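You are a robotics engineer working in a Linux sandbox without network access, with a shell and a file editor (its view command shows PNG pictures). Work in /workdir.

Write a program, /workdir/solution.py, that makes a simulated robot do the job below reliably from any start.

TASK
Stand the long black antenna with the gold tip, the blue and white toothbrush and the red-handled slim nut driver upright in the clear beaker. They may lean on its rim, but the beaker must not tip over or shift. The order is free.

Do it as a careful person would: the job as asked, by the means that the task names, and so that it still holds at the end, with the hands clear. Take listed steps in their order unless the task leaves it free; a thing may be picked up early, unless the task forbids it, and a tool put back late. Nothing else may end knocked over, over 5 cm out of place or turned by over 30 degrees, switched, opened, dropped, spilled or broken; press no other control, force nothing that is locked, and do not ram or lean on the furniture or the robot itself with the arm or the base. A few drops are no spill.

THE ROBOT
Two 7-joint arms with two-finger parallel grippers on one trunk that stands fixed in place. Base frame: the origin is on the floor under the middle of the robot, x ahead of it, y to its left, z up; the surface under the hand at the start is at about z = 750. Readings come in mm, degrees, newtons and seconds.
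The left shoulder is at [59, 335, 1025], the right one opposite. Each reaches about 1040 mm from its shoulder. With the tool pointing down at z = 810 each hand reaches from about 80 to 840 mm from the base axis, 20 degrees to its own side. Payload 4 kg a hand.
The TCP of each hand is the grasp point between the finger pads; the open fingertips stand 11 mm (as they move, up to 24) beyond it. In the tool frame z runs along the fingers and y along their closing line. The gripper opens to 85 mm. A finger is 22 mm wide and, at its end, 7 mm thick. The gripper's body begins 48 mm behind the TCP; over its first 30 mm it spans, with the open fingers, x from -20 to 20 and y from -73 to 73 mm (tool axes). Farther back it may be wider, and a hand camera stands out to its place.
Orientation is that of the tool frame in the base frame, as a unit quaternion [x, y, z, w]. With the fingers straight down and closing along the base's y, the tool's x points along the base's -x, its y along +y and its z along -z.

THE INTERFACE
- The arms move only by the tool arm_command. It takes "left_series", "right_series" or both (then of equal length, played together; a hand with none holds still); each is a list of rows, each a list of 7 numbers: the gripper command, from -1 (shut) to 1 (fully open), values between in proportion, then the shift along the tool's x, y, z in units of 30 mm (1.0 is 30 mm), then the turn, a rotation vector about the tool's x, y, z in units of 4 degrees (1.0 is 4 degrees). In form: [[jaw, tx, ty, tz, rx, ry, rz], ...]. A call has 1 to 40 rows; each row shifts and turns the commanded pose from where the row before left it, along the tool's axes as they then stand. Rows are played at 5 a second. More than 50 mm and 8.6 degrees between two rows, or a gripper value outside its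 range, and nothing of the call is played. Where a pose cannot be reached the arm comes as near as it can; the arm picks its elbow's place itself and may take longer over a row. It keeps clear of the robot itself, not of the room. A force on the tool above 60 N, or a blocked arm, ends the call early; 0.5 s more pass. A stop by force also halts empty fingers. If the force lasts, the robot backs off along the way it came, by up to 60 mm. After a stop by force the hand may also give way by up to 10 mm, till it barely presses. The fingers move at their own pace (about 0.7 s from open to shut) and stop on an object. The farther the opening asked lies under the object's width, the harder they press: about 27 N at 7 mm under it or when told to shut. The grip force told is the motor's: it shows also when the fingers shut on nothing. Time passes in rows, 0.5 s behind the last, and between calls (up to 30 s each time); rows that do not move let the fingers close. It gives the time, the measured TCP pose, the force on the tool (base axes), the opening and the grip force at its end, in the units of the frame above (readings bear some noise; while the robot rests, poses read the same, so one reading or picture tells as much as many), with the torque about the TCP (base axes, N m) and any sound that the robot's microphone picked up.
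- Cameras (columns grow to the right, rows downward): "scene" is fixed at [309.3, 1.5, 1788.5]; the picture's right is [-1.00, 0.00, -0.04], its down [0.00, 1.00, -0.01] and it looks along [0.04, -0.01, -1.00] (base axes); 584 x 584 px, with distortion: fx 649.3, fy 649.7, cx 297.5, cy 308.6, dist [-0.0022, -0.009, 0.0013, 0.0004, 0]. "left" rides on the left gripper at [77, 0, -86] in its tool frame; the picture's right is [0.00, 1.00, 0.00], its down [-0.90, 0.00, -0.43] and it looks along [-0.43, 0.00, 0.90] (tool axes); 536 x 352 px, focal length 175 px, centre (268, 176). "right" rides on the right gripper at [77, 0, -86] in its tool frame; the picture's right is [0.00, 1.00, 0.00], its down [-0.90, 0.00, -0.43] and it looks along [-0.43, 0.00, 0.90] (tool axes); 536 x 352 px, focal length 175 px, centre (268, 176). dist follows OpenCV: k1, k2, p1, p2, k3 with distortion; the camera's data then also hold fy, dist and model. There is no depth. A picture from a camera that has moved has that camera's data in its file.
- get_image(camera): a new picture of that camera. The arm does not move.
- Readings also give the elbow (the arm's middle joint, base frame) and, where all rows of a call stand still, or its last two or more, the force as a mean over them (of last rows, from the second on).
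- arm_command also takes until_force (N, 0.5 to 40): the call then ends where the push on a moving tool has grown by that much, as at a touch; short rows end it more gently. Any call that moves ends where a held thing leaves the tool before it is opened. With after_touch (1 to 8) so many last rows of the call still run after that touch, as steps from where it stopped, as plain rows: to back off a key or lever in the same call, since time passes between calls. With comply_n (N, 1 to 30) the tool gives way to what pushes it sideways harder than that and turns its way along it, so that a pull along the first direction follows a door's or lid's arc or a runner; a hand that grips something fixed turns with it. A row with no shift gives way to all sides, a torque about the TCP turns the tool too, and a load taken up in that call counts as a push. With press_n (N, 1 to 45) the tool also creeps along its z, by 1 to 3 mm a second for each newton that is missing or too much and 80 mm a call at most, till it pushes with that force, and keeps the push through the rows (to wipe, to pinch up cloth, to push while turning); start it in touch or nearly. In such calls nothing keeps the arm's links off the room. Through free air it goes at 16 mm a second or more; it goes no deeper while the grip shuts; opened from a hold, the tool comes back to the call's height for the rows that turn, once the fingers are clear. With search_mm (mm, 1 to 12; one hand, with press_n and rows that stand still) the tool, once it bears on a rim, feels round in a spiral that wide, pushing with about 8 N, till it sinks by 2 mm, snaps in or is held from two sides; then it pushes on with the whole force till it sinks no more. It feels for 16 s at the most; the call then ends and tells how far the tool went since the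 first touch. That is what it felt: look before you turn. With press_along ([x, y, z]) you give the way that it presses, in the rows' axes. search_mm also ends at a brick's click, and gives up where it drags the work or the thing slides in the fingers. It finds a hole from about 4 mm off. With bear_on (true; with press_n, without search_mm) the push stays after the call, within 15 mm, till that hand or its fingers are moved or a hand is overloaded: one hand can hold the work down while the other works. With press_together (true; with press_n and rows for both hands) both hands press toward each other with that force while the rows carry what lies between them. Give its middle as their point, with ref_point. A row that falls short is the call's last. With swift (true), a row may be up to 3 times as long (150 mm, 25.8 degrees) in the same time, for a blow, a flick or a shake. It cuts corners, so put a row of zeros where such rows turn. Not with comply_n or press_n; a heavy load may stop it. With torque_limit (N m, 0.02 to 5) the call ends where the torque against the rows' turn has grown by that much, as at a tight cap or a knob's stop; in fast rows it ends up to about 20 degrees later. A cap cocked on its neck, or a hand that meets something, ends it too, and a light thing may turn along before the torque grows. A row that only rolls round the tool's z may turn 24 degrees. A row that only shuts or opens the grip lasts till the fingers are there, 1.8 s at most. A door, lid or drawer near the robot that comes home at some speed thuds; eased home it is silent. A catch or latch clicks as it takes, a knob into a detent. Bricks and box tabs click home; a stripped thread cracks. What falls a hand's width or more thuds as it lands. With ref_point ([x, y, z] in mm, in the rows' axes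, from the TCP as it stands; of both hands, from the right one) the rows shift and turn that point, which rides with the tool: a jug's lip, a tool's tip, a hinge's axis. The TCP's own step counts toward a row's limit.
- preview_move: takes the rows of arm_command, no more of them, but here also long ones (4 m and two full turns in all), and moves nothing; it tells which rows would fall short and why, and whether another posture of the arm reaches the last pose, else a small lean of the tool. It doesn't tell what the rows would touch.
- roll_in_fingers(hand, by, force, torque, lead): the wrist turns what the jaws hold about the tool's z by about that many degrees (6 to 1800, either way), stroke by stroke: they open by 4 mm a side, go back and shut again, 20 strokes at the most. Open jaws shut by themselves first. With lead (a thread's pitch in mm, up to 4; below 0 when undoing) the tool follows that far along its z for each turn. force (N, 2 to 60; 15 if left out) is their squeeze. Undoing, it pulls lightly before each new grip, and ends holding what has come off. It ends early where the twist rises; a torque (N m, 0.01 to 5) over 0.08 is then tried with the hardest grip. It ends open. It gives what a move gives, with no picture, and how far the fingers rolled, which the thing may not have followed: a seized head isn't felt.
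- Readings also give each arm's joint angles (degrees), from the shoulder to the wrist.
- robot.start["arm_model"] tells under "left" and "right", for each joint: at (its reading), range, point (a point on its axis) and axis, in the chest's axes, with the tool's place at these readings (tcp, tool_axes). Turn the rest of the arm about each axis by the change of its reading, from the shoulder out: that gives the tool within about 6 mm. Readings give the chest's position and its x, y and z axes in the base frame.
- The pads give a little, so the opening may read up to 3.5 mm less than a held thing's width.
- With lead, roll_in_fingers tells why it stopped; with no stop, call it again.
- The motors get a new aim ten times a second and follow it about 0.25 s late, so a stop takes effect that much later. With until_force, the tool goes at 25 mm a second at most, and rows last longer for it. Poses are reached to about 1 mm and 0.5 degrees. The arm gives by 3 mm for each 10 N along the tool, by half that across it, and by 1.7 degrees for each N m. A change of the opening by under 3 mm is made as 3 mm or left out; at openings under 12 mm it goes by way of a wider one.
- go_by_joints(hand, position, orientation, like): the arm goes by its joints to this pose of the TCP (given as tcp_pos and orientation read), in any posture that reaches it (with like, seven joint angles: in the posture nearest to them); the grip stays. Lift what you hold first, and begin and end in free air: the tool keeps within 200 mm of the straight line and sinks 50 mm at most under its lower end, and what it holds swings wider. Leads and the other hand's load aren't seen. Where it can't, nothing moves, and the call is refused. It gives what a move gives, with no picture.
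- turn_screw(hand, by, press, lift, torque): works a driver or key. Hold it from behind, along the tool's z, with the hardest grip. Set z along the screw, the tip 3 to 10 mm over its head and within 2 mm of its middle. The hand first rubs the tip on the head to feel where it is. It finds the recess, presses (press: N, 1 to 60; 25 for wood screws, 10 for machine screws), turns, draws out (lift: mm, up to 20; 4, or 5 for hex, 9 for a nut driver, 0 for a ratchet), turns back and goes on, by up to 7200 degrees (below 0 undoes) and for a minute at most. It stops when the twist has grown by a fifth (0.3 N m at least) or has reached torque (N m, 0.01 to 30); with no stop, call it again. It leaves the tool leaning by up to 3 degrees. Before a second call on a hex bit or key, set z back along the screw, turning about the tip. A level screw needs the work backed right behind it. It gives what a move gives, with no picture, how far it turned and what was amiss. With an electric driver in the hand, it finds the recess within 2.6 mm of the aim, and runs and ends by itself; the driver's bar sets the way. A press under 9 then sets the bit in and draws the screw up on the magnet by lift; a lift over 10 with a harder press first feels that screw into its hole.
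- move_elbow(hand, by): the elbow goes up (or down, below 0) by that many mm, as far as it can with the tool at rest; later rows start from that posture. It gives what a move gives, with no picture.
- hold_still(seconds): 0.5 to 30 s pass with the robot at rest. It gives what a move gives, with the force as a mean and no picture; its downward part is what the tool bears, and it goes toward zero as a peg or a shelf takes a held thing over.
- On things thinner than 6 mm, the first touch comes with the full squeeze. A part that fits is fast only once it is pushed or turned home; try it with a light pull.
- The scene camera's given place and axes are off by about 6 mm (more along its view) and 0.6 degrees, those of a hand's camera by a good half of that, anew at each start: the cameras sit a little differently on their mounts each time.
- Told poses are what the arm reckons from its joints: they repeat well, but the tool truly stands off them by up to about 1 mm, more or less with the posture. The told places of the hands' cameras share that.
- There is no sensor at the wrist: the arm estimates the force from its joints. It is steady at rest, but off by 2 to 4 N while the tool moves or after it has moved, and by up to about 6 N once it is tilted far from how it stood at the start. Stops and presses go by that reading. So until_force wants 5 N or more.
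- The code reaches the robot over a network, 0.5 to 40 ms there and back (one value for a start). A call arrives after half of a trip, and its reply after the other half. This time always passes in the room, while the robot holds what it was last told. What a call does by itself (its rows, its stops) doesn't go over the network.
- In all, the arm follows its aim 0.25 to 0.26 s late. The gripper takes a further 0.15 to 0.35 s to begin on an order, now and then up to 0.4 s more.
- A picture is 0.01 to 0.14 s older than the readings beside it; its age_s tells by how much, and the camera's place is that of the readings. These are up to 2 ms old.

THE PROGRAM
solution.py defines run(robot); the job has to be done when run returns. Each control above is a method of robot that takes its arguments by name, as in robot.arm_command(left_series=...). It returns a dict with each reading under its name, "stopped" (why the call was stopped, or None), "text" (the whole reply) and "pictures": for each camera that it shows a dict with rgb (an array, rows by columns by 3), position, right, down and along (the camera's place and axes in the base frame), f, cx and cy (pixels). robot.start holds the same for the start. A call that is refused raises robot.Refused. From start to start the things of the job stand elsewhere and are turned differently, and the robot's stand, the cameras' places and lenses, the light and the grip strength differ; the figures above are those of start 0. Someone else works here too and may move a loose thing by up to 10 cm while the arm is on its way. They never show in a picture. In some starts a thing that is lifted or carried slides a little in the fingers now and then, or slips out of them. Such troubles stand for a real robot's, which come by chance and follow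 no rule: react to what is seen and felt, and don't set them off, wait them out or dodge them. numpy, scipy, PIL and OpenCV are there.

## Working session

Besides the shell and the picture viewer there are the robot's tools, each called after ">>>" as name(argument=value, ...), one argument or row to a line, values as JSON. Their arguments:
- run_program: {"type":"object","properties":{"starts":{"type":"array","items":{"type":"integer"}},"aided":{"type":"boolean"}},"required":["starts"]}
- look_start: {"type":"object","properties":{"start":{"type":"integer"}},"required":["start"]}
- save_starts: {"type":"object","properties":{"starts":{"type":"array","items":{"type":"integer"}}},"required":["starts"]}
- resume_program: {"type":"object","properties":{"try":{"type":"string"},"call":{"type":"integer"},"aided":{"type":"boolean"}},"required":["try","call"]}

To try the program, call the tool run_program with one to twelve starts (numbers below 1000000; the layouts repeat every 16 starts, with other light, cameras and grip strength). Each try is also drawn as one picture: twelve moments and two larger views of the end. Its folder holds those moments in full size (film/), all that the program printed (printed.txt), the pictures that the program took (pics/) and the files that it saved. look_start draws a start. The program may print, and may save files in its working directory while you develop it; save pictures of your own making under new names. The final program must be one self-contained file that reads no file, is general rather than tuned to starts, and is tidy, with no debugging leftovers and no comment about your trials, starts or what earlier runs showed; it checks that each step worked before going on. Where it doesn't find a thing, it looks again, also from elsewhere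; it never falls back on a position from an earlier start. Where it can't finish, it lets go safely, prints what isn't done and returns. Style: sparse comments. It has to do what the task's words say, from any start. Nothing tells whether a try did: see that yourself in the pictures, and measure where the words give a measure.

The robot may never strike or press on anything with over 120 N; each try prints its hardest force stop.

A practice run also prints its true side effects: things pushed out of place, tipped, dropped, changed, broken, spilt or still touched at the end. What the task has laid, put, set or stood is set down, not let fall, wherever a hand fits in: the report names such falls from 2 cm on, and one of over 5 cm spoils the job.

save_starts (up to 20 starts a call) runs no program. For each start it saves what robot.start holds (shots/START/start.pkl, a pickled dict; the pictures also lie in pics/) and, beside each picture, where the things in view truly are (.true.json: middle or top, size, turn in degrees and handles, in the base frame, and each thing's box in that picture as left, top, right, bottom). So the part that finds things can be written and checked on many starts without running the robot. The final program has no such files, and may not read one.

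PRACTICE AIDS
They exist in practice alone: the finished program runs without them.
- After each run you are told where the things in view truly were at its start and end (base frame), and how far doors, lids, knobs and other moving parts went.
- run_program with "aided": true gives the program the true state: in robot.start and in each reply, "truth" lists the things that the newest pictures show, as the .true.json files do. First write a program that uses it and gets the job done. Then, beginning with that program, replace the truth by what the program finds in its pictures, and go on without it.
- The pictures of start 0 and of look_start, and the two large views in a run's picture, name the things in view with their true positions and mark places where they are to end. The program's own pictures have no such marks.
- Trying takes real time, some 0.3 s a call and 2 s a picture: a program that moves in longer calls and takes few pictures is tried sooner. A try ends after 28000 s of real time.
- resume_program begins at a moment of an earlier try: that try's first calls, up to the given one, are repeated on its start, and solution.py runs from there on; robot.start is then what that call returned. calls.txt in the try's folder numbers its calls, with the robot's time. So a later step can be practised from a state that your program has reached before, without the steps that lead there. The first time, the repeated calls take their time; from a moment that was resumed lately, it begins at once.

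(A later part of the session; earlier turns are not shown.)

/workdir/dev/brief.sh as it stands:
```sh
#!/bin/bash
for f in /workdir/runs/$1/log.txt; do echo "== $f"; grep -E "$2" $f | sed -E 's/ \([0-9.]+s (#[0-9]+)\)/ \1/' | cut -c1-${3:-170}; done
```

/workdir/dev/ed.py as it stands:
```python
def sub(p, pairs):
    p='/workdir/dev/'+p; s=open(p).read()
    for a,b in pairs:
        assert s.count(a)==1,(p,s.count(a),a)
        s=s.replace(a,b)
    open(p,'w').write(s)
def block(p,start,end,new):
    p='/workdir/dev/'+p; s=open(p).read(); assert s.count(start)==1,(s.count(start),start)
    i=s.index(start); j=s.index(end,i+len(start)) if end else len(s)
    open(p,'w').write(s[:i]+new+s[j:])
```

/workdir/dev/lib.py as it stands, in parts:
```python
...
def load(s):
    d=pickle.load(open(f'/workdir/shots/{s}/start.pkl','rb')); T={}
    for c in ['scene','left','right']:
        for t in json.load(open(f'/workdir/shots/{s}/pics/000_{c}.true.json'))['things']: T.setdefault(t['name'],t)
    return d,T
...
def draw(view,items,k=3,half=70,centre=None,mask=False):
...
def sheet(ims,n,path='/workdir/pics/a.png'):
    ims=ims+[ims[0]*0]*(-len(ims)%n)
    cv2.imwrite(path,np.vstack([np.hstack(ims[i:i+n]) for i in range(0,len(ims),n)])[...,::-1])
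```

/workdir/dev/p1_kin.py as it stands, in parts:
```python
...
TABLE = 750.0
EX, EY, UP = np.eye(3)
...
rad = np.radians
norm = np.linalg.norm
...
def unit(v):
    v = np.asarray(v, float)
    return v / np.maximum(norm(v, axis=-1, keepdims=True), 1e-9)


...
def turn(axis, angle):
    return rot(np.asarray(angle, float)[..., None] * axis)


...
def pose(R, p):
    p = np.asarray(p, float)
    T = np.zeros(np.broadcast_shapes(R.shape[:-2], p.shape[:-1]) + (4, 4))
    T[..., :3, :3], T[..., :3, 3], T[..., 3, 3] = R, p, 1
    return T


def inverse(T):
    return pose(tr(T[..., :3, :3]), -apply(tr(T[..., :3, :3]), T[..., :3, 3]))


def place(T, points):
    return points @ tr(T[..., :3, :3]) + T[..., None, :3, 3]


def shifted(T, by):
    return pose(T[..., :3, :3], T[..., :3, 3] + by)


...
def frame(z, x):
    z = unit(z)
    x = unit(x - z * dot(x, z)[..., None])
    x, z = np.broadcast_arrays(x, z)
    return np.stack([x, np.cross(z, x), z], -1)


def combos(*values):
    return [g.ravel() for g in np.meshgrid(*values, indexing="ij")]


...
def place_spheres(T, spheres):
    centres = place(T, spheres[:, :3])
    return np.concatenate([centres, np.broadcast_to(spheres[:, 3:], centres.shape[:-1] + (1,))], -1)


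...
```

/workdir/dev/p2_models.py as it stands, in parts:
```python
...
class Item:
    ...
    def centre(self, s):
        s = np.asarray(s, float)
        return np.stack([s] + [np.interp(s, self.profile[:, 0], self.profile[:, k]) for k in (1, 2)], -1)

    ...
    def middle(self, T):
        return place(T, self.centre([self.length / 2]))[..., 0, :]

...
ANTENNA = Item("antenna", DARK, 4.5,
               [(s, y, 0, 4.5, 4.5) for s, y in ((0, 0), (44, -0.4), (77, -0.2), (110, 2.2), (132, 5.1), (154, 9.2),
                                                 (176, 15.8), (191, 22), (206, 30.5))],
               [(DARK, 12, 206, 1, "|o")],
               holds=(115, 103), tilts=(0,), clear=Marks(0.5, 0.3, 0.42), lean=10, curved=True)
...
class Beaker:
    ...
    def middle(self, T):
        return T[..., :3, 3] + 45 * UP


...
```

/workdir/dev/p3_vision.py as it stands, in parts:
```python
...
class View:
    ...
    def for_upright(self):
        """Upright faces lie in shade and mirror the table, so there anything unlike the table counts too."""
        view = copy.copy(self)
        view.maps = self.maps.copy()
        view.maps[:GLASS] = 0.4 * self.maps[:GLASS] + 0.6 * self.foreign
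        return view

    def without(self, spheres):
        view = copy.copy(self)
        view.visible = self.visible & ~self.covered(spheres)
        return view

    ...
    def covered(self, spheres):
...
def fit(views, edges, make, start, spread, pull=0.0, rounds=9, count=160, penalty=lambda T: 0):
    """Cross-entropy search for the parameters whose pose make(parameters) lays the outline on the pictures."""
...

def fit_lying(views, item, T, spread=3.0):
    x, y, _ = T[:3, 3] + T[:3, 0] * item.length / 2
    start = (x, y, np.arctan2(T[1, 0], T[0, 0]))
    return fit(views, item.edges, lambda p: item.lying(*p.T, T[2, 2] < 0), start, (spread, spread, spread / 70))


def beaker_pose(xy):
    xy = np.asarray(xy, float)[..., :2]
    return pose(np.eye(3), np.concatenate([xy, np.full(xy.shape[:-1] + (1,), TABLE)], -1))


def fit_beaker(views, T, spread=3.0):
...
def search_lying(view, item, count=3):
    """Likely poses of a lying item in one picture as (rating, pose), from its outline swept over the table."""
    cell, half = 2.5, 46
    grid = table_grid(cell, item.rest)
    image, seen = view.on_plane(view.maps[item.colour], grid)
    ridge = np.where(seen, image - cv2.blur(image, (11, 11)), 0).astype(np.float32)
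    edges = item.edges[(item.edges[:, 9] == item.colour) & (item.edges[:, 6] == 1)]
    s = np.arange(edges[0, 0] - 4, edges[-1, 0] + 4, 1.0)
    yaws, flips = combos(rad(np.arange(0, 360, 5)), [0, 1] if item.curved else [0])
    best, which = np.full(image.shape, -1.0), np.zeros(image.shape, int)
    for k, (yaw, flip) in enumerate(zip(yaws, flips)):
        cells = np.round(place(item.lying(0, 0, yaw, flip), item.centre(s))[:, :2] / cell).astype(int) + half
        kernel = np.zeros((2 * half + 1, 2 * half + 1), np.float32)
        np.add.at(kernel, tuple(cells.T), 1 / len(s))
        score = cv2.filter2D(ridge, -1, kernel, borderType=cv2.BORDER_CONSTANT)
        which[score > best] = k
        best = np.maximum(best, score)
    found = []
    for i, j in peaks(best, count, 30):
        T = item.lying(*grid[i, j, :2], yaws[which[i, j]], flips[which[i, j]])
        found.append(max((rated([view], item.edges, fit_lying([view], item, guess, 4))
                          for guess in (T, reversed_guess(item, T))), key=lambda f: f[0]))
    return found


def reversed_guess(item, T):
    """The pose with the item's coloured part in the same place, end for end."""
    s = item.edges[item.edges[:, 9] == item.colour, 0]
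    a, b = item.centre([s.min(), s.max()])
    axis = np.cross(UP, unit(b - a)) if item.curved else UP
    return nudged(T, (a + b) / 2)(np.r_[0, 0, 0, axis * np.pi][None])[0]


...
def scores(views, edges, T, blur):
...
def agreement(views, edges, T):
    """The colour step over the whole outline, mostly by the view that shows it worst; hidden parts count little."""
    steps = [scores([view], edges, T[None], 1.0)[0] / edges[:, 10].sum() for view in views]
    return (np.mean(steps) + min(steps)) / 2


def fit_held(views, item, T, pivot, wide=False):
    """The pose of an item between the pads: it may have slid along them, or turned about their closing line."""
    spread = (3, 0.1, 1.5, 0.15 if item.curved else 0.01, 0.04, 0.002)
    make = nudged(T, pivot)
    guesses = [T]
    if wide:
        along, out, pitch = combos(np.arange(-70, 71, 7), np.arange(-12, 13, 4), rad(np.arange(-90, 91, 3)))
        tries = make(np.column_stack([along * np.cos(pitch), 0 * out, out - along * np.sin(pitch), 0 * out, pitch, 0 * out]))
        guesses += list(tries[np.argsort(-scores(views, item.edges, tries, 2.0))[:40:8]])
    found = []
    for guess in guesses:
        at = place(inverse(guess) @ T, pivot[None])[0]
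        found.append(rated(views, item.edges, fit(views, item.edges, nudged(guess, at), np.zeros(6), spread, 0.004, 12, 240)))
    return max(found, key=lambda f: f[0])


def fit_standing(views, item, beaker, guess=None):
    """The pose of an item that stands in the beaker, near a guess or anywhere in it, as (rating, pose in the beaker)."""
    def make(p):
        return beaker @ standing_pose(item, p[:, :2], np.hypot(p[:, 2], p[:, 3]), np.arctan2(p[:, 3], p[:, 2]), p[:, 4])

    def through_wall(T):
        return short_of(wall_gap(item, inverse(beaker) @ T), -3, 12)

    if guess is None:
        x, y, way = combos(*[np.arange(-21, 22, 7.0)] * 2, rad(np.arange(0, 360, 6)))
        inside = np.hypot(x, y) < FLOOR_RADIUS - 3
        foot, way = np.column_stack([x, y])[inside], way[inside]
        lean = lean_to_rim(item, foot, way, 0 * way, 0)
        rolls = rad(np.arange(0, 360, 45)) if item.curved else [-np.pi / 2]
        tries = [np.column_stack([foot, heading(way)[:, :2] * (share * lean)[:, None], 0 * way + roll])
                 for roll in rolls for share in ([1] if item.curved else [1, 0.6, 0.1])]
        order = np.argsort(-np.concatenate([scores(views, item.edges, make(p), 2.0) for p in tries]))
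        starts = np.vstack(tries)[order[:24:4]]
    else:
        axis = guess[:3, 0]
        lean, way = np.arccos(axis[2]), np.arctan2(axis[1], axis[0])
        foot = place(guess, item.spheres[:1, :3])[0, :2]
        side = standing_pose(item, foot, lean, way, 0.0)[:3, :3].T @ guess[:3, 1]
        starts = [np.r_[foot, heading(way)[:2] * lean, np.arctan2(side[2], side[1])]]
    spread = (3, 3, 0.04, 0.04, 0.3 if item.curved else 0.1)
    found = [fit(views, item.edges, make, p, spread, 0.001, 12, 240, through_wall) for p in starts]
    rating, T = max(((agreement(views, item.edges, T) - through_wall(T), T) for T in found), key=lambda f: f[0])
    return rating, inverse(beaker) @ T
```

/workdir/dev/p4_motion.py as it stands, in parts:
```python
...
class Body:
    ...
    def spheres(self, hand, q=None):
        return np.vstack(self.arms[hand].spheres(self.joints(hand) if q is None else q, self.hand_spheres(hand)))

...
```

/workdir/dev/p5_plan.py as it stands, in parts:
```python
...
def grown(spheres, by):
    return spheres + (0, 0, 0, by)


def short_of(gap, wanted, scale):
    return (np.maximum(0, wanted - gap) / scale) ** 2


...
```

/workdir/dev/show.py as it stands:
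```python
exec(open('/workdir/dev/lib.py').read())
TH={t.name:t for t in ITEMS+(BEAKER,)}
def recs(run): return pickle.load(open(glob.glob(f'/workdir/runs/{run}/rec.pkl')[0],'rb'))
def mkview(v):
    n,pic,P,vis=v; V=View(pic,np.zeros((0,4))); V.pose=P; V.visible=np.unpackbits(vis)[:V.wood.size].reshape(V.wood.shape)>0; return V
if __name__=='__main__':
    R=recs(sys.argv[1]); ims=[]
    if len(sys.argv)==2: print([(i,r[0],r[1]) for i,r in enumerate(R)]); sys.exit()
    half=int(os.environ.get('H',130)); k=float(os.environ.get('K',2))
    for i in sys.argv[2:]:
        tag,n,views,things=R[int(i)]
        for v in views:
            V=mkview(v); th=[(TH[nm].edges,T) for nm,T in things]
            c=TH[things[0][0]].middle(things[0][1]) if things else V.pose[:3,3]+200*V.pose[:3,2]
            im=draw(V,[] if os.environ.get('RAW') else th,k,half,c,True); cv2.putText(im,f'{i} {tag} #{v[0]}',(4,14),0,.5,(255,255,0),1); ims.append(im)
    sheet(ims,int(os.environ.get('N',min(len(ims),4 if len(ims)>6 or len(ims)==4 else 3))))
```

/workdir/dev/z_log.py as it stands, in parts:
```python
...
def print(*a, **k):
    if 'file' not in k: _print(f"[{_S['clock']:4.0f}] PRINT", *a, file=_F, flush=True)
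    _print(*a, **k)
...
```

```bash
cd /workdir && dev/brief.sh '022_start311' "PRINT|STOP|BARRED|REFUSED|pick |plan |IN |beaker beaker|lower|insertion|arrange" 160 | head -36; python dev/show.py 022_start311 | cut -c1-900
```

```text
== /workdir/runs/022_start311/log.txt
[  39] find_beaker beaker [ 343.8 -146.1]  mounts [array([-2.5,  0.6,  7.2]), array([-3.4,  0.5,  3.6])] #17
[ 100] arrange {'nut driver': -90, 'antenna': -5, 'toothbrush': 140} #42
[ 100] plan nut driver (1.5, 'left', 118, 12, -1) #42
[ 143] pick nut driver True w6.0 F25.9 z25.8 #59
[ 147] insertion near=False 0.5 foot[  0.  -13.7   6.3] lean2.0@-90 #61
[ 177] insertion near=True 0.1 foot[  0.  -13.7   6.3] lean2.0@-90 #76
[ 192]   STOP 84 arm_command stopped in row 9 (left hand): the force on the tool changed by as much as w | None
[ 193] lower True foot[  0.  -14.5   3.1] lean1.6@-89 want foot[  0.  -13.7   6.3] lean2.0@-90 F[-1.2, -0.2, 0.5] #85
      IN nut driver foot[ -2.4 -13.8   3.1] lean0.9@15 mid[ 342.9 -159.5  831.1]  lost=[] #107
[ 236] check_beaker beaker [ 344.  -146.1]  #107
[ 236] arrange {'nut driver': -90, 'antenna': -5, 'toothbrush': 140} #107
[ 236] plan antenna (3.1, 'left', 115, 0, -1) #107
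[ 257] pick antenna True w7.2 F27.6 z24.2 #117
[ 260] insertion near=False 2.9 foot[12.6 -4.6  6.6] lean10.3@-20 #119
[ 284] insertion near=True 2.5 foot[12.6 -4.6  6.6] lean10.3@-20 #130
[ 299] lower True foot[12.6 -4.   2.8] lean10.3@-20 want foot[12.6 -4.6  6.6] lean10.3@-20 F[-0.7, 0.5, -0.6] #138
      IN nut driver foot[ -4.5 -17.4   3.4] lean3.3@45 mid[ 343.3 -160.4  831.3] 
      IN antenna foot[15.6 -7.6  3.5] lean7.5@-16 mid[ 374.6 -158.   855.4]  lost=[] #159
[ 340] check_beaker beaker [ 344.5 -146.2]  #159
[ 340] plan toothbrush (4.2, 'left', 108, 0, -1) #159
[ 368] pick toothbrush True w12.0 F28.2 z24.3 #170
[ 372] insertion near=False 2.1 foot[-2.4  2.   6.9] lean16.3@140 #172
[ 392] insertion near=True 2.1 foot[-2.4  2.   6.9] lean16.3@140 #181
[ 399] lower False foot[-8.6  5.4 48.7] lean8.0@139 want foot[-2.4  2.   6.9] lean16.3@140 F[-1.5, 0.7, -1.0] #186
      IN nut driver foot[ 1.3 12.4  3.6] lean4.8@109 mid[ 313.7 -158.1  831.3] 
      IN antenna foot[-10.1 -20.9   5.1] lean35.3@52 mid[ 341.8 -149.4  838.2]  lost=[] #213
[ 454] find_beaker beaker [ 314.5 -176.6]  mounts [array([-2.1,  1.7,  7.3]), array([-3.2,  0. ,  3.4])] #213
[ 454] check_beaker beaker [ 314.5 -176.6]  #213
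[ 454] insertion near=False NONE #213
[ 454] PRINT Setback: no way into the beaker for the toothbrush
[ 454] PRINT Setback: no way to lay the toothbrush down
[ 454] PRINT Setback: no way to lay the toothbrush down
[ 454] PRINT Setback: no way to lay the toothbrush down
[ 454] PRINT Setback: no way to lay the toothbrush down
[ 454] PRINT Setback: no way to lay the toothbrush down
[(0, 'recog', 7), (1, 'survey', 17), (2, 'recog', 26), (3, 'recog', 34), (4, 'recog', 42), (5, 'recog', 53), (6, 'recog', 55), (7, 'recog', 57), (8, 'held', 76), (9, 'held', 78), (10, 'held', 81), (11, 'survey', 107), (12, 'recog', 111), (13, 'recog', 113), (14, 'recog', 115), (15, 'held', 130), (16, 'held', 132), (17, 'held', 135), (18, 'survey', 159), (19, 'recog', 164), (20, 'recog', 166), (21, 'recog', 168), (22, 'held', 181), (23, 'held', 183), (24, 'recog', 208), (25, 'survey', 213)]
```

```bash
cd /workdir && dev/brief.sh '022_start306' "PRINT|STOP|BARRED|REFUSED|pick |plan |recognise nut" 130 | head -62
```

```text
== /workdir/runs/022_start306/log.txt
[  44] recognise nut driver [591.4  24.7 758.7] yaw64 q0.61 e0.49  #19
[  64] plan nut driver (0.9, 'right', 118, 0, -1) #24
[ 106] recognise nut driver [592.3  25.5 758.7] yaw64 q0.58 e0.38  #36
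[ 108] recognise nut driver [593.2  25.5 758.7] yaw64 q0.41 e0.19  #38
[ 110] recognise nut driver [593.8  25.3 758.7] yaw66 q0.34 e0.21  #40
[ 114] pick nut driver True w5.5 F38.5 z24.3 #42
[ 115]   STOP 43 arm_command stopped in row 5 (right hand): the held thing left the tool; the commanded  | None
[ 115] PRINT Setback: the nut driver is not in the fingers
[ 165] recognise nut driver [592.6  25.4 758.7] yaw64 q0.62 e0.49  #71
[ 165] plan nut driver (1.0, 'left', 118, 0, -1) #71
[ 186] recognise nut driver [593.6  25.1 758.7] yaw64 q0.55 e0.35  #75
[ 188] recognise nut driver [592.5  24.1 758.7] yaw63 q0.43 e0.24  #77
[ 190] recognise nut driver [594.3  28.2 758.7] yaw62 q0.30 e0.21  #79
[ 194] pick nut driver True w5.5 F38.4 z24.3 #81
[ 200]   STOP 84 go_by_joints stopped (left hand): the held thing left the tool; the commanded pose is no | None
[ 200] PRINT Setback: the nut driver is not in the fingers
[ 272] recognise nut driver [656.7  89.1 758.7] yaw54 q0.62 e0.51  #120
[ 272] plan nut driver (1.3, 'left', 104, 0, -1) #120
[ 293] recognise nut driver [658.7  90.3 758.7] yaw54 q0.57 e0.37  #124
[ 295] recognise nut driver [657.8  90.3 758.7] yaw53 q0.45 e0.29  #126
[ 297] recognise nut driver [658.8  91.6 758.7] yaw54 q0.35 e0.13  #128
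[ 301] pick nut driver True w5.5 F38.9 z24.5 #130
[ 307]   STOP 134 go_by_joints stopped (left hand): the held thing left the tool; the commanded pose is no | None
[ 307] PRINT Setback: the nut driver is not in the fingers
[ 387] recognise nut driver [698.5 135.6 758.7] yaw37 q0.61 e0.49  #178
[ 387] plan nut driver (4.4, 'left', 104, 0, -1) #178
[ 404] recognise nut driver [700.2 136.5 758.7] yaw37 q0.56 e0.34  #182
[ 406] recognise nut driver [698.7 136.1 758.7] yaw38 q0.45 e0.29  #184
[ 407] recognise nut driver [700.  137.3 758.7] yaw38 q0.36 e0.11  #186
[ 411] pick nut driver True w5.9 F39.2 z25.8 #188
[ 427]   STOP 196 go_by_joints stopped (left hand): the held thing left the tool; the commanded pose is no | None
[ 427] PRINT Setback: the nut driver is not in the fingers
[ 499] recognise nut driver NONE  #236
[ 529] recognise nut driver [829.3 -53.1 758.7] yaw-13 q0.56 e0.42  #253
[ 529] plan nut driver None #253
[ 546] recognise nut driver [824.9 -56.8 758.7] yaw-18 q0.52 e0.28  #257
[ 548] recognise nut driver [824.9 -56.5 758.7] yaw-17 q0.39 e0.14  #259
[ 549] PRINT Setback: the right hand did not get down to the nut driver
[ 551] plan nut driver None #261
[ 564] recognise nut driver [825.  -55.6 758.7] yaw-17 q0.56 e0.29  #264
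[ 566] recognise nut driver [824.7 -56.4 758.7] yaw-17 q0.45 e0.18  #266
[ 568] recognise nut driver [824.6 -55.6 758.7] yaw-18 q0.38 e0.10  #268
[ 570]   STOP 269 arm_command stopped in row 8 (right hand): the force on the tool changed by as much as  | None
[ 571] PRINT Setback: the fingers landed on something beside the nut driver
[ 600] recognise nut driver NONE  #286
[ 627] recognise nut driver NONE  #301
[ 666] recognise nut driver [830.6 -43.3 758.7] yaw-7 q0.54 e0.30  #318
[ 666] plan nut driver None #318
[ 690] recognise nut driver [829.4 -53.3 758.7] yaw-12 q0.23 e0.01  #323
[ 696] recognise nut driver NONE  #327
[ 700] recognise nut driver [828.  -58.1 758.7] yaw-17 q0.48 e0.22  #329
[ 704] recognise nut driver [830.7 -65.8 758.7] yaw-22 q0.56 e0.23  #331
[ 704] pick nut driver False w85.0 F0.2 #331
[ 704] plan antenna (0.7, 'left', 115, 0, -1) #331
[ 741] pick antenna True w7.0 F40.1 z24.5 #348
[ 784]   STOP 370 arm_command stopped in row 9 (left hand): the force on the tool changed by as much as w | None
[ 824] plan toothbrush (1.2, 'left', 125, 0, 1) #392
[ 846]   STOP 401 arm_command stopped in row 11 (left hand): the force on the tool changed by as much as  | None
[ 849] pick toothbrush True w10.1 F41.4 z24.4 #403
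[ 855]   STOP 406 go_by_joints stopped (left hand): the held thing left the tool; the commanded pose is no | None
[ 855] PRINT Setback: the toothbrush is not in the fingers
```

```bash
cd /workdir && sed -n '/insertion near=True 2.1/,/find_beaker beaker/p' runs/022_start311/log.txt | cut -c1-200 | head -14; sed -n 180,190p runs/022_start311/calls.txt | tr '\n' ';'; ls runs/022_start311/pics | grep png | tr '\n' ' '; grep -n "" runs/022_start307/log.txt | grep -E "PRINT|STOP|pick |recognise ant|plan " | cut -c1-120 | sed -n 8,34p; python - <<'EOF'
import cv2,glob,numpy as np
ims=[]
for r in ('306','307'):
    f=sorted(glob.glob(f'/workdir/runs/022_start{r}/pics/*scene.png'))
    im=cv2.imread(f[-1] if r=='307' else f[4]); ims.append(im); print(r,len(f),[x.split('/')[-1] for x in f[:8]])
cv2.imwrite('/workdir/pics/a.png',np.hstack(ims))
EOF
```

```text
[ 392] insertion near=True 2.1 foot[-2.4  2.   6.9] lean16.3@140 (0.3s #181)
[ 394] fit_beaker check_hold [ 343. -152.] q0.57 (0.0s #183)
[ 394] fit_held toothbrush wide=False q0.38 0.27 d[ 3.2 -0.   1.2] r[0.  0.9 0. ] mid[ 322.8 -126.1  937.3] foot[ 334.1 -133.1  843.2] lean8.1@148  (0.1s #183)
[ 394] check_hold True beaker [ 344.5 -146.2] w12.0  (0.1s #183)
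[ 399] fit_beaker check_hold [ 347.7 -154.9] q0.08 (0.0s #186)
[ 399] check_hold False beaker [ 344.5 -146.2] w11.6  (0.1s #186)
[ 399] lower False foot[-8.6  5.4 48.7] lean8.0@139 want foot[-2.4  2.   6.9] lean16.3@140 F[-1.5, 0.7, -1.0] (0.2s #186)
[ 429] fit_beaker check_beaker [ 348.9 -137. ] q0.07 (0.1s #201)
[ 447] recognise beaker [ 314.6 -176.9  795. ] yaw0 q0.56 e0.28  (0.2s #208)
[ 454] fit_beaker find_beaker [ 314.5 -176.6] q0.55 (0.1s #213)
[ 454] fit_standing nut driver global=True q0.18 mid[ 313.7 -158.1  831.3] foot[ 1.3 12.4  3.6] lean4.8@109  (0.8s #213)
[ 454] presence nut driver True 0.42 q0.18 (1.8s #213)
[ 454] fit_standing antenna global=True q0.53 mid[ 341.8 -149.4  838.2] foot[-10.1 -20.9   5.1] lean35.3@52  (1.3s #213)
[ 454] presence antenna True 0.78 q0.53 (3.9s #213)
180 392.0 s go_by_joints;181 392.0 s get_image;182 394.5 s arm_command;183 394.5 s get_image;184 395.8 s arm_command;185 399.3 s arm_command;186 399.3 s get_image;187 402.1 s arm_command;188 404.5 s go_by_joints;189 406.4 s go_by_joints;190 408.3 s go_by_joints;000_left.png 000_right.png 000_scene.png 010_right.png 012_right.png 023_left.png 035_right.png 046_left.png 057_right.png 071_left.png 073_left.png 075_left.png 098_right.png 101_right.png 104_right.png 120_right.png 134_left.png 139_left.png 141_left.png 143_left.png 160_right.png 162_right.png 166_right.png 178_right.png 193_left.png 199_left.png 201_left.png 203_left.png 217_right.png 219_right.png 223_right.png 231_right.png 239_right.png 247_right.png 249_right.png 252_right.png 37:[ 245] pick antenna True w7.6 F28.8 z24.2 (0.2s #108)
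39:[ 251]   STOP 111 go_by_joints stopped (left hand): the held thing left the tool; the commanded pose is no | None
40:[ 251] PRINT Setback: the antenna is not in the fingers
49:[ 323] recognise antenna [ 366.5 -193.6  754.5] yaw-168 q0.58 e0.39  (1.3s #145)
51:[ 323] plan antenna (4.3, 'left', 115, 0, -1) (2.0s #145)
52:[ 352] recognise antenna [ 367.5 -190.   754.5] yaw-169 q0.74 e0.60  (0.0s #157)
53:[ 354] recognise antenna [ 367.3 -189.9  754.5] yaw-168 q0.67 e0.49  (0.0s #159)
54:[ 356] recognise antenna [ 367.1 -190.   754.5] yaw-168 q0.62 e0.35  (0.0s #161)
55:[ 360] pick antenna True w7.2 F28.8 z24.0 (0.4s #163)
57:[ 375]   STOP 170 go_by_joints stopped (left hand): the held thing left the tool; the commanded pose is no | None
58:[ 375] PRINT Setback: the antenna is not in the fingers
67:[ 455] recognise antenna NONE  (1.5s #211)
68:[ 476] recognise antenna NONE  (1.5s #222)
69:[ 499] recognise antenna NONE  (1.6s #233)
70:[ 527] recognise antenna NONE  (1.5s #246)
71:[ 536] recognise antenna NONE  (1.5s #250)
72:[ 542] recognise antenna NONE  (1.6s #254)
73:[ 569] recognise antenna NONE  (1.6s #268)
74:[ 586] recognise antenna NONE  (1.5s #276)
75:[ 603] recognise antenna NONE  (1.5s #284)
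76:[ 632] recognise antenna NONE  (1.6s #295)
77:[ 638] recognise antenna NONE  (1.6s #298)
78:[ 643] recognise antenna NONE  (1.5s #301)
79:[ 666] recognise antenna NONE  (1.5s #314)
80:[ 669] recognise antenna NONE  (1.5s #316)
81:[ 697] recognise antenna NONE  (1.5s #328)
82:[ 702] recognise antenna NONE  (1.4s #331)
306 9 ['000_scene.png', '084_scene.png', '141_scene.png', '205_scene.png', '265_scene.png', '318_scene.png', '483_scene.png', '535_scene.png']
307 14 ['000_scene.png', '1135_scene.png', '1289_scene.png', '1444_scene.png', '1612_scene.png', '171_scene.png', '1770_scene.png', '1920_scene.png']
```

View /workdir/pics/a.png

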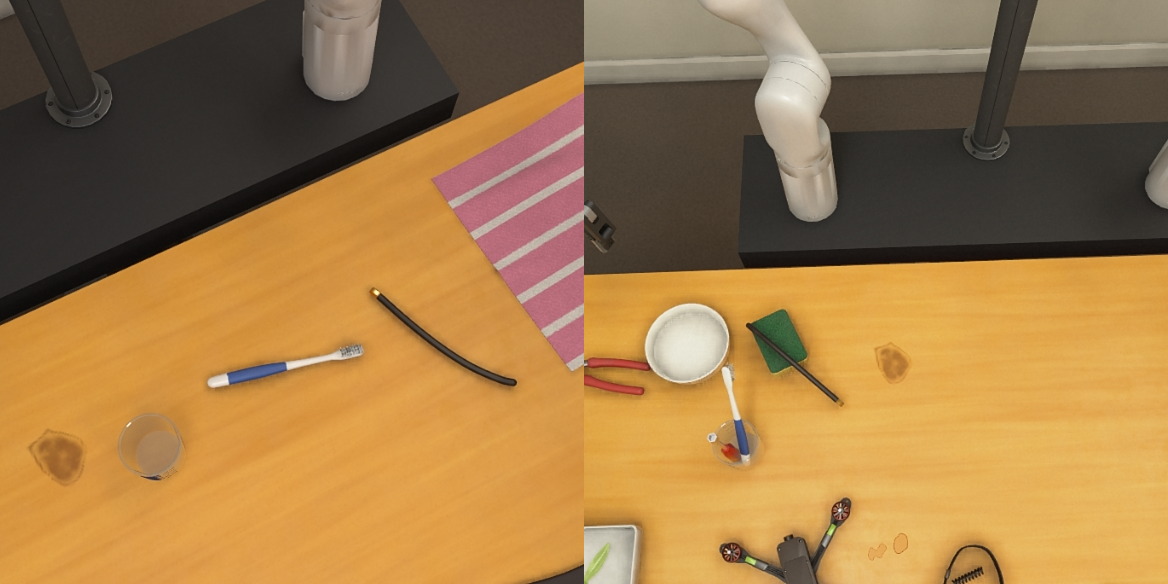

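```bash
cd /workdir && python - <<'EOF'
import cv2,numpy as np
ims=[cv2.resize(cv2.imread(f'/workdir/runs/022_start311/pics/{n}_right.png')[:,60:476],None,fx=1.3,fy=1.3,interpolation=cv2.INTER_CUBIC) for n in (217,219,223)]
cv2.imwrite('/workdir/pics/a.png',np.hstack(ims))
EOF
grep -B2 -A1 "insertion near=True 2.1" runs/022_start311/log.txt | cut -c1-200
```

```text
[ 392] fit_held toothbrush wide=False q0.31 0.27 d[3.5 0.  0.9] r[0.1 0.4 0. ] mid[379.6 -57.4 953.4] foot[389.9 -65.6 859.3] lean8.0@142  (0.0s #181)
[ 392] check_hold True beaker [ 344.5 -146.2] w12.0  (0.1s #181)
[ 392] insertion near=True 2.1 foot[-2.4  2.   6.9] lean16.3@140 (0.3s #181)
[ 394] fit_beaker check_hold [ 343. -152.] q0.57 (0.0s #183)
```

View /workdir/pics/a.png

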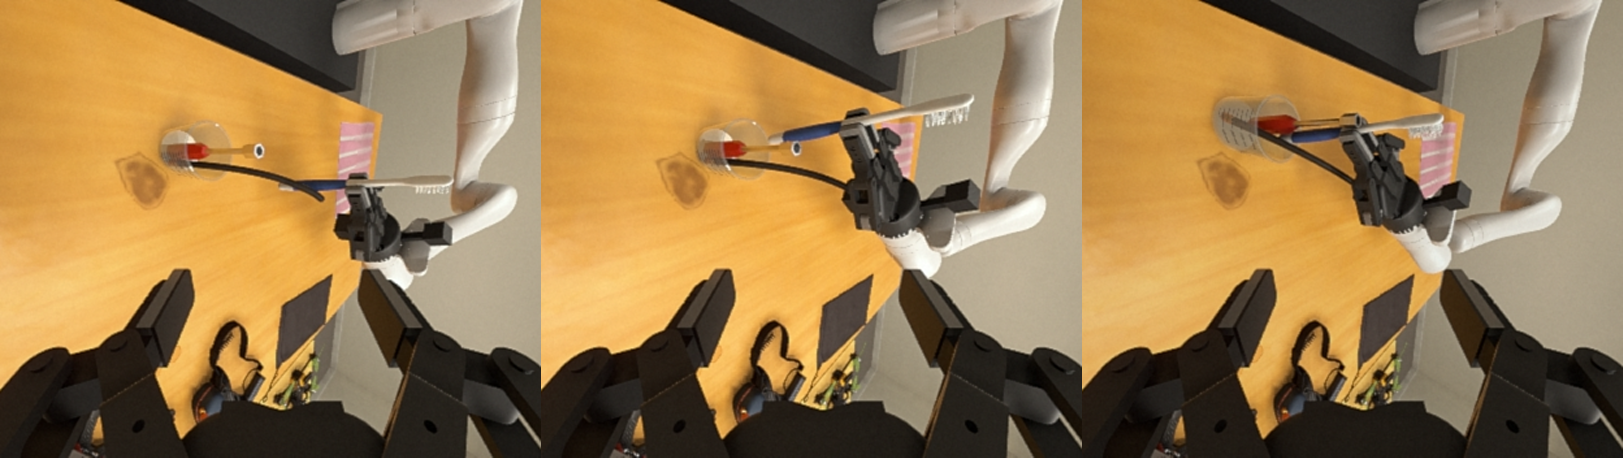

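```bash
cd /workdir && cat > /tmp/v2.py <<'EOF'
__name__='x'
exec(open('/workdir/dev/show.py').read())
R=recs('022_start311'); th=dict(R[18][3]); ims=[]
for k in (18,22,23):
    for v in R[k][2]:
        V=mkview(v); ims.append(draw(V,[(TH[n].edges,T) for n,T in th.items()],2,100,th['beaker'][:3,3]+120*UP,k==18))
sheet(ims,4)
print(place(th['antenna'],ANTENNA.centre([0,100,206])), [r[2][0][2][:3,3] for r in (R[22],)])
EOF
python /tmp/v2.py; grep -A8 "lower True foot\[12.6" runs/022_start311/log.txt | cut -c1-170 | grep antenna
```

```text
[[ 360.14 -153.79  753.47]
 [ 374.02 -157.87  852.43]
 [ 414.58 -170.82  953.75]] [array([ 345.32, -318.64, 1055.98])]
[ 340] fit_standing antenna global=True q0.64 mid[ 374.6 -158.   855.4] foot[15.6 -7.6  3.5] lean7.5@-16  (1.1s #159)
[ 340] presence antenna True 0.89 q0.64 (3.4s #159)
      IN antenna foot[15.6 -7.6  3.5] lean7.5@-16 mid[ 374.6 -158.   855.4]  lost=[] (7.5s #159)
```

View /workdir/pics/a.png

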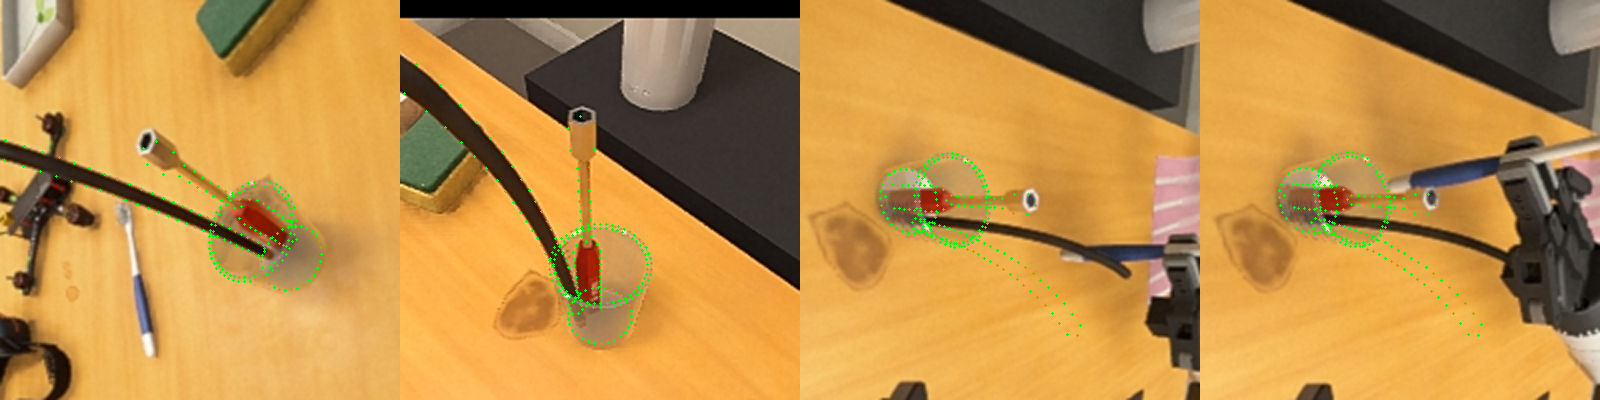

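```bash
cd /workdir && cat > /tmp/d1.py <<'EOF'
import re,glob,numpy as np
for nm in ('antenna','nut driver','toothbrush'):
    out=[];n=0
    for f in sorted(glob.glob('/workdir/runs/01[3-79]_*/log.txt')+glob.glob('/workdir/runs/02[2-9]_*/log.txt')):
        P=[(np.array([float(x) for x in m[1].split()]),float(m[2]),int(m[3]),np.array([float(x) for x in m[4].split()])) for m in re.finditer(rf'IN {nm} foot\[(.*?)\] lean([\d.]+)@(-?\d+) mid\[(.*?)\]',open(f).read())]
        if len(P)>1:
            n+=1; d=[np.linalg.norm(a[3]-b[3]) for a,b in zip(P,P[1:])]; k=int(np.argmax(d))
            if d[k]>7: out.append(f"{f[15:17]}/{f[23:-8]} {P[k][1]}@{P[k][2]}->{P[k+1][1]}@{P[k+1][2]} d{d[k]:.0f}")
    print(nm,n,len(out),' | '.join(out))
EOF
python /tmp/d1.py; dev/brief.sh '022_start305' "lower|IN |arrange" 170; dev/brief.sh '022_start307' "lower|IN |arrange" 150 | tail -4
```

```text
antenna 52 5 17/206 33.1@153->40.2@128 d29 | 17/208 11.9@-54->11.0@-27 d9 | 17/209 8.2@27->11.2@21 d16 | 17/212 9.1@-166->12.9@172 d15 | 22/311 7.5@-16->35.3@52 d38
nut driver 50 3 13/4 5.3@-47->18.1@158 d8 | 17/214 9.3@118->2.9@-116 d9 | 22/311 3.3@45->4.8@109 d30
toothbrush 3 1 17/209 36.4@154->12.1@-156 d20
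== /workdir/runs/022_start305/log.txt
[  77] arrange {'nut driver': -130, 'antenna': 145, 'toothbrush': 0} #30
[ 158] lower True foot[ -8.3 -11.3   2.9] lean1.9@-134 want foot[ -8.8 -10.5   6.3] lean2.0@-130 F[-2.5, -2.4, -0.1] #67
      IN nut driver foot[ -8.6 -12.9   3.1] lean0.5@-23 mid[405.2 -29.2 831.1]  lost=[] #91
[ 204] arrange {'nut driver': -130, 'antenna': 145, 'toothbrush': 0} #91
[ 266] lower True foot[13.3  2.   2.2] lean10.2@10 want foot[13.2  2.3  6.6] lean10.3@10 F[-1.8, -2.0, -3.3] #121
      IN nut driver foot[ -7.7 -11.6   3.1] lean1.0@5 mid[407.1 -27.8 831.1] 
      IN antenna foot[16.6  2.1  3.6] lean8.8@20 mid[446.6  -8.9 855.1]  lost=[] #145
[ 404] lower True foot[ 7.1 -8.9  3.6] lean11.8@1 want foot[ 7.3 -8.   6.7] lean11.8@0 F[0.9, -2.2, 5.6] #186
      IN nut driver foot[-8.6 -7.   3.1] lean1.1@-64 mid[404.8 -25.1 831.1] 
      IN antenna foot[14.9  3.8  3.5] lean8.4@24 mid[443.1  -6.7 855.2] 
      IN toothbrush foot[  4.  -11.7   3.9] lean16.2@31 mid[439.5 -14.8 845.1]  lost=[] #212
      IN nut driver foot[ 10.5 -10.6   3. ] lean0.2@-114 mid[ 524.  -445.3  831. ] 
      IN toothbrush foot[20.8  6.6  4.8] lean34.9@-177 mid[ 480.1 -430.8  832.7]  lost=['antenna'] #2014
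      IN nut driver foot[ 11.  -10.1   3. ] lean0.2@-157 mid[ 524.1 -445.5  831. ] 
      IN toothbrush foot[17.3  6.9  4.8] lean33.6@-177 mid[ 478.2 -431.5  833.9]  lost=['antenna'] #2167
```

```bash
cd /workdir && python - <<'EOF'
__name__='x'
exec(open('/workdir/dev/show.py').read())
ims=[]
for run,ns in (('022_start306',(253,257,268)),('022_start307',(211,222,233))):
    for i,r in enumerate(recs(run)):
        if r[1] in ns and 'recog' in r[0]:
            V=mkview(r[2][0]); c=V.pose[:3,3]+V.pose[:3,:3]@unit((-0.0,-0.12,1))*215 if run[-1]=='7' else TH[r[3][0][0]].middle(r[3][0][1])
            im=draw(V,[(TH[n].edges,T) for n,T in r[3]][:r[1]==253],2,110,c); cv2.putText(im,f'{run[-3:]} {i} #{r[1]}',(4,14),0,.5,(255,255,0),1); ims.append(im)
sheet(ims,3)
EOF
```

```text
(no output)
```

View /workdir/pics/a.png

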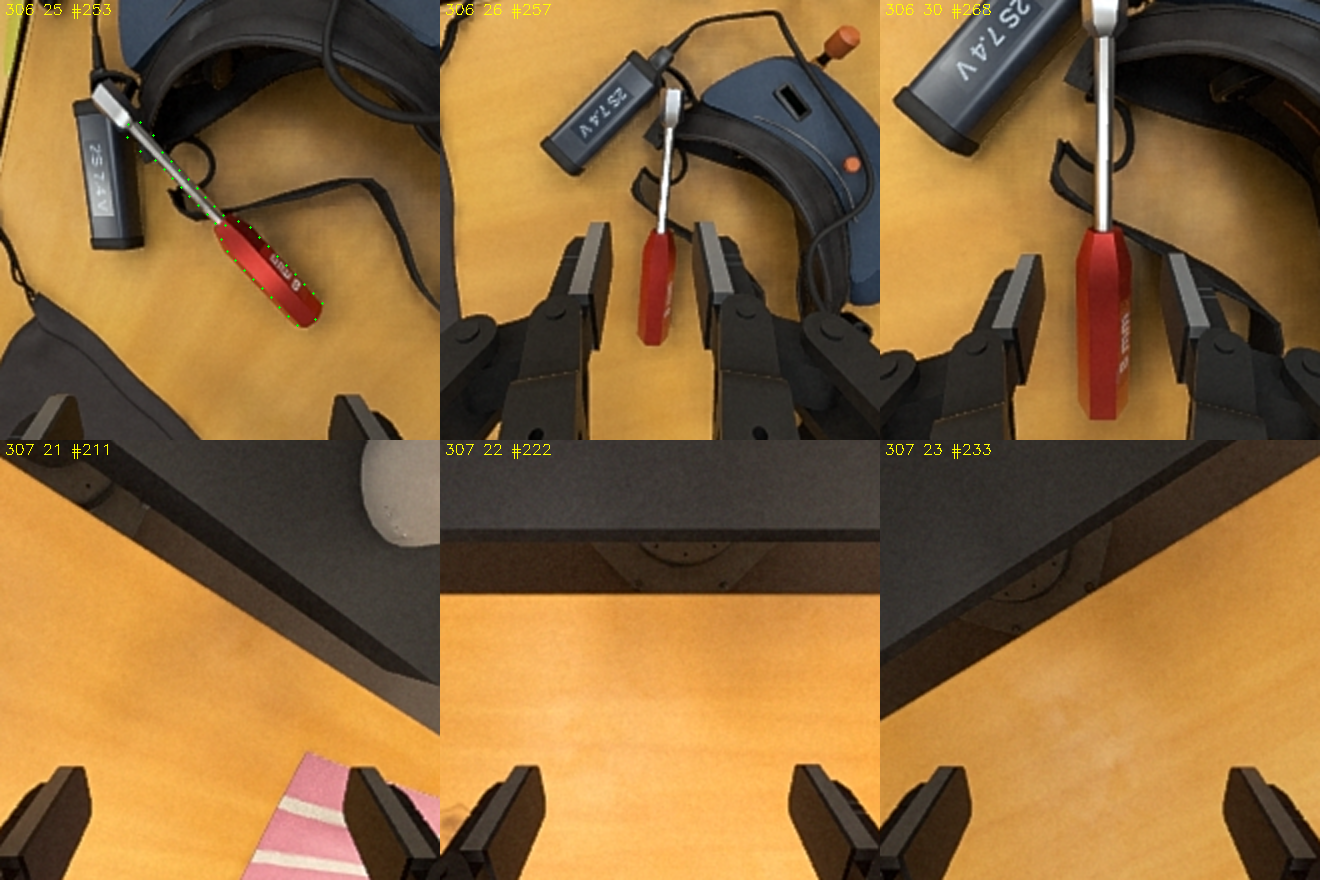

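```bash
cd /workdir && cp -r dev /tmp/dev_022 && cat > /tmp/e4.py <<'EOF'
exec(open('/workdir/dev/ed.py').read())
# ---- vision
block('p3_vision.py','def fit_lying(','def beaker_pose','''def fit_lying(views, item, T, spread=3.0):
    """The pose after a shift and a turn on the table."""
    middle = item.middle(T)

    def make(p):
        return pose(turn(UP, p[:, 2]), middle + p * (1, 1, 0)) @ shifted(T, -middle)

    return fit(views, item.edges, make, np.zeros(3), (spread, spread, spread / 70))


''')
sub('p3_vision.py',[
('''    ridge = np.where(seen, image - cv2.blur(image, (11, 11)), 0).astype(np.float32)
''','''    narrow = cv2.morphologyEx(image, cv2.MORPH_TOPHAT, cv2.getStructuringElement(cv2.MORPH_ELLIPSE, (13, 13)))
    ridge = np.where(seen, narrow - cv2.blur(narrow, (11, 11)), 0).astype(np.float32)
'''),
('''def fit_held(views''','''def lowest(spheres):
    return (spheres[..., 2] - spheres[..., 3]).min(-1)


def fit_resting(views, item, flat):
    """The pose of an item that may be propped up on something, as (rating, pose), from its flat fit in the first view."""
    ends = item.centre([0, item.length])
    chord = pose(frame(ends[1] - ends[0], UP), ends.mean(0))

    def make(p):
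        a, b = p[:, :3], p[:, 3:6]
        return pose(frame(b - a, UP) @ turn(UP, p[:, 6]), (a + b) / 2) @ inverse(chord)

    def sunk(T):
        return short_of(lowest(place_spheres(T, item.spheres)), TABLE - 4, 12)

    found, asides, heights = [], np.arange(-15, 16, 5) if item.curved else (-4, 0, 4), np.arange(0, 57, 8)
    for guess in (flat, reversed_guess(item, flat)):
        *offsets, roll = combos(asides, heights, asides, heights, rad(np.arange(0, 360, 45 if item.curved else 180)))
        tries = []
        for end, aside, height in zip(place(guess, ends), offsets[::2], offsets[1::2]):
            sight = views[0].pose[:3, 3] - end
            tries.append(end + aside[:, None] * guess[:3, 1] + height[:, None] * sight / sight[2])
        tries = np.column_stack(tries + [roll])
        order = np.argsort(sunk(make(tries)) * 40 - scores(views, item.edges, make(tries), 2.0))
        spread = [4] * 6 + [0.3 if item.curved else 0.1]
        found += [fit(views, item.edges, make, p, spread, 0.001, 14, 300, sunk) for p in tries[order[:12:4]]]
    return max(((agreement(views, item.edges, T), T) for T in found), key=lambda f: f[0])


def fit_held(views'''),
('''    return rating, inverse(beaker) @ T''','''    return rating, inverse(beaker) @ T


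def has_moved(view, item, beaker, T):
    """Whether one view clearly shows a standing item elsewhere than at T."""
    rating, seen = max((fit_standing([view], item, beaker, guess) for guess in (T, None)), key=lambda f: f[0])
    old, new = (place(beaker @ P, item.spheres[:, :3]) - view.pose[:3, 3] for P in (T, seen))
    aside = norm(np.cross(unit(old), new), axis=1).max()
    return aside > 16 and rating > agreement([view], item.edges, beaker @ T) + 0.2'''),
])
EOF
python /tmp/e4.py; cat > /tmp/h1.py <<'EOF'
import sys
part=int(sys.argv[1]); __name__='x'
exec(open('/workdir/dev/show.py').read())
out=[]
runs=sorted(os.path.basename(os.path.dirname(p)) for p in glob.glob('/workdir/runs/01[79]_*/rec.pkl')+glob.glob('/workdir/runs/022*/rec.pkl'))
for run in runs[part::2]:
    th={}; last=None
    for k,(tag,n,views,things) in enumerate(recs(run)):
        if tag=='survey': th=dict(things); B=th.pop('beaker')
        if tag!='held' or n==last or not th: continue
        last=n; V=mkview(views[0]); held=TH[things[0][0]]
        allsp=np.vstack([place_spheres(T,TH[nm].spheres) for nm,T in th.items()])
        V.visible|=V.covered(allsp)&~cv2.morphologyEx((~V.visible).astype(np.uint8),cv2.MORPH_OPEN,np.ones((19,19),np.uint8)).astype(bool)
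        for nm,T in th.items():
            item=TH[nm]; rest=np.vstack([place_spheres(things[0][1],held.spheres)]+[place_spheres(P,TH[o].spheres) for o,P in th.items() if o!=nm])
            v=V.for_upright().without(grown(rest,2)); T=inverse(B)@T
            rating, seen = max((fit_standing([v], item, B, g) for g in (T, None)), key=lambda f: f[0])
            old, new = (place(B @ P, item.spheres[:, :3]) - v.pose[:3, 3] for P in (T, seen))
            out.append((run,k,nm,round(float(norm(np.cross(unit(old), new), axis=1).max())),round(float(rating),2),round(float(agreement([v],item.edges,B@T)),2)))
pickle.dump(out,open(f'/tmp/h1_{part}.pkl','wb'))
EOF
export OMP_NUM_THREADS=1; time (python /tmp/h1.py 0 & python /tmp/h1.py 1; wait); python - <<'EOF'
import pickle
F=pickle.load(open('/tmp/h1_0.pkl','rb'))+pickle.load(open('/tmp/h1_1.pkl','rb'))
print(len(F)); 
for f in sorted([f for f in F if f[3]>12],key=lambda f:f[5]-f[4])[:22]: print(f)
EOF
```

```text
260
('022_start311', 23, 'antenna', 44, 0.65, -0.04)
('022_start311', 22, 'antenna', 48, 0.6, -0.04)
('017_start214', 44, 'antenna', 96, 0.55, 0.21)
('022_start308', 25, 'antenna', 22, 0.69, 0.48)
('022_start306', 64, 'antenna', 90, 0.55, 0.35)
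('022_start308', 26, 'nut driver', 37, 0.34, 0.15)
('019_start206', 22, 'nut driver', 22, 0.4, 0.22)
('019_start206', 23, 'nut driver', 20, 0.38, 0.21)
('017_start212', 25, 'antenna', 14, 0.66, 0.5)
('022_start308', 25, 'nut driver', 24, 0.33, 0.17)
('022_start308', 23, 'nut driver', 23, 0.35, 0.19)
('019_start303', 22, 'antenna', 29, 0.72, 0.56)
('017_start213', 42, 'antenna', 36, 0.33, 0.18)
('019_start206', 24, 'nut driver', 21, 0.33, 0.18)
('017_start206', 27, 'antenna', 59, 0.19, 0.04)
('017_start212', 27, 'nut driver', 42, 0.29, 0.14)
('017_start212', 27, 'antenna', 17, 0.62, 0.48)
('017_start206', 29, 'antenna', 167, 0.18, 0.04)
('017_start212', 23, 'nut driver', 37, 0.31, 0.17)
('022_start306', 65, 'antenna', 56, 0.34, 0.21)
('017_start207', 28, 'nut driver', 18, 0.37, 0.24)
('019_start302', 31, 'antenna', 31, 0.66, 0.53)
real	1m45.757s
user	3m4.464s
sys	0m2.063s
```

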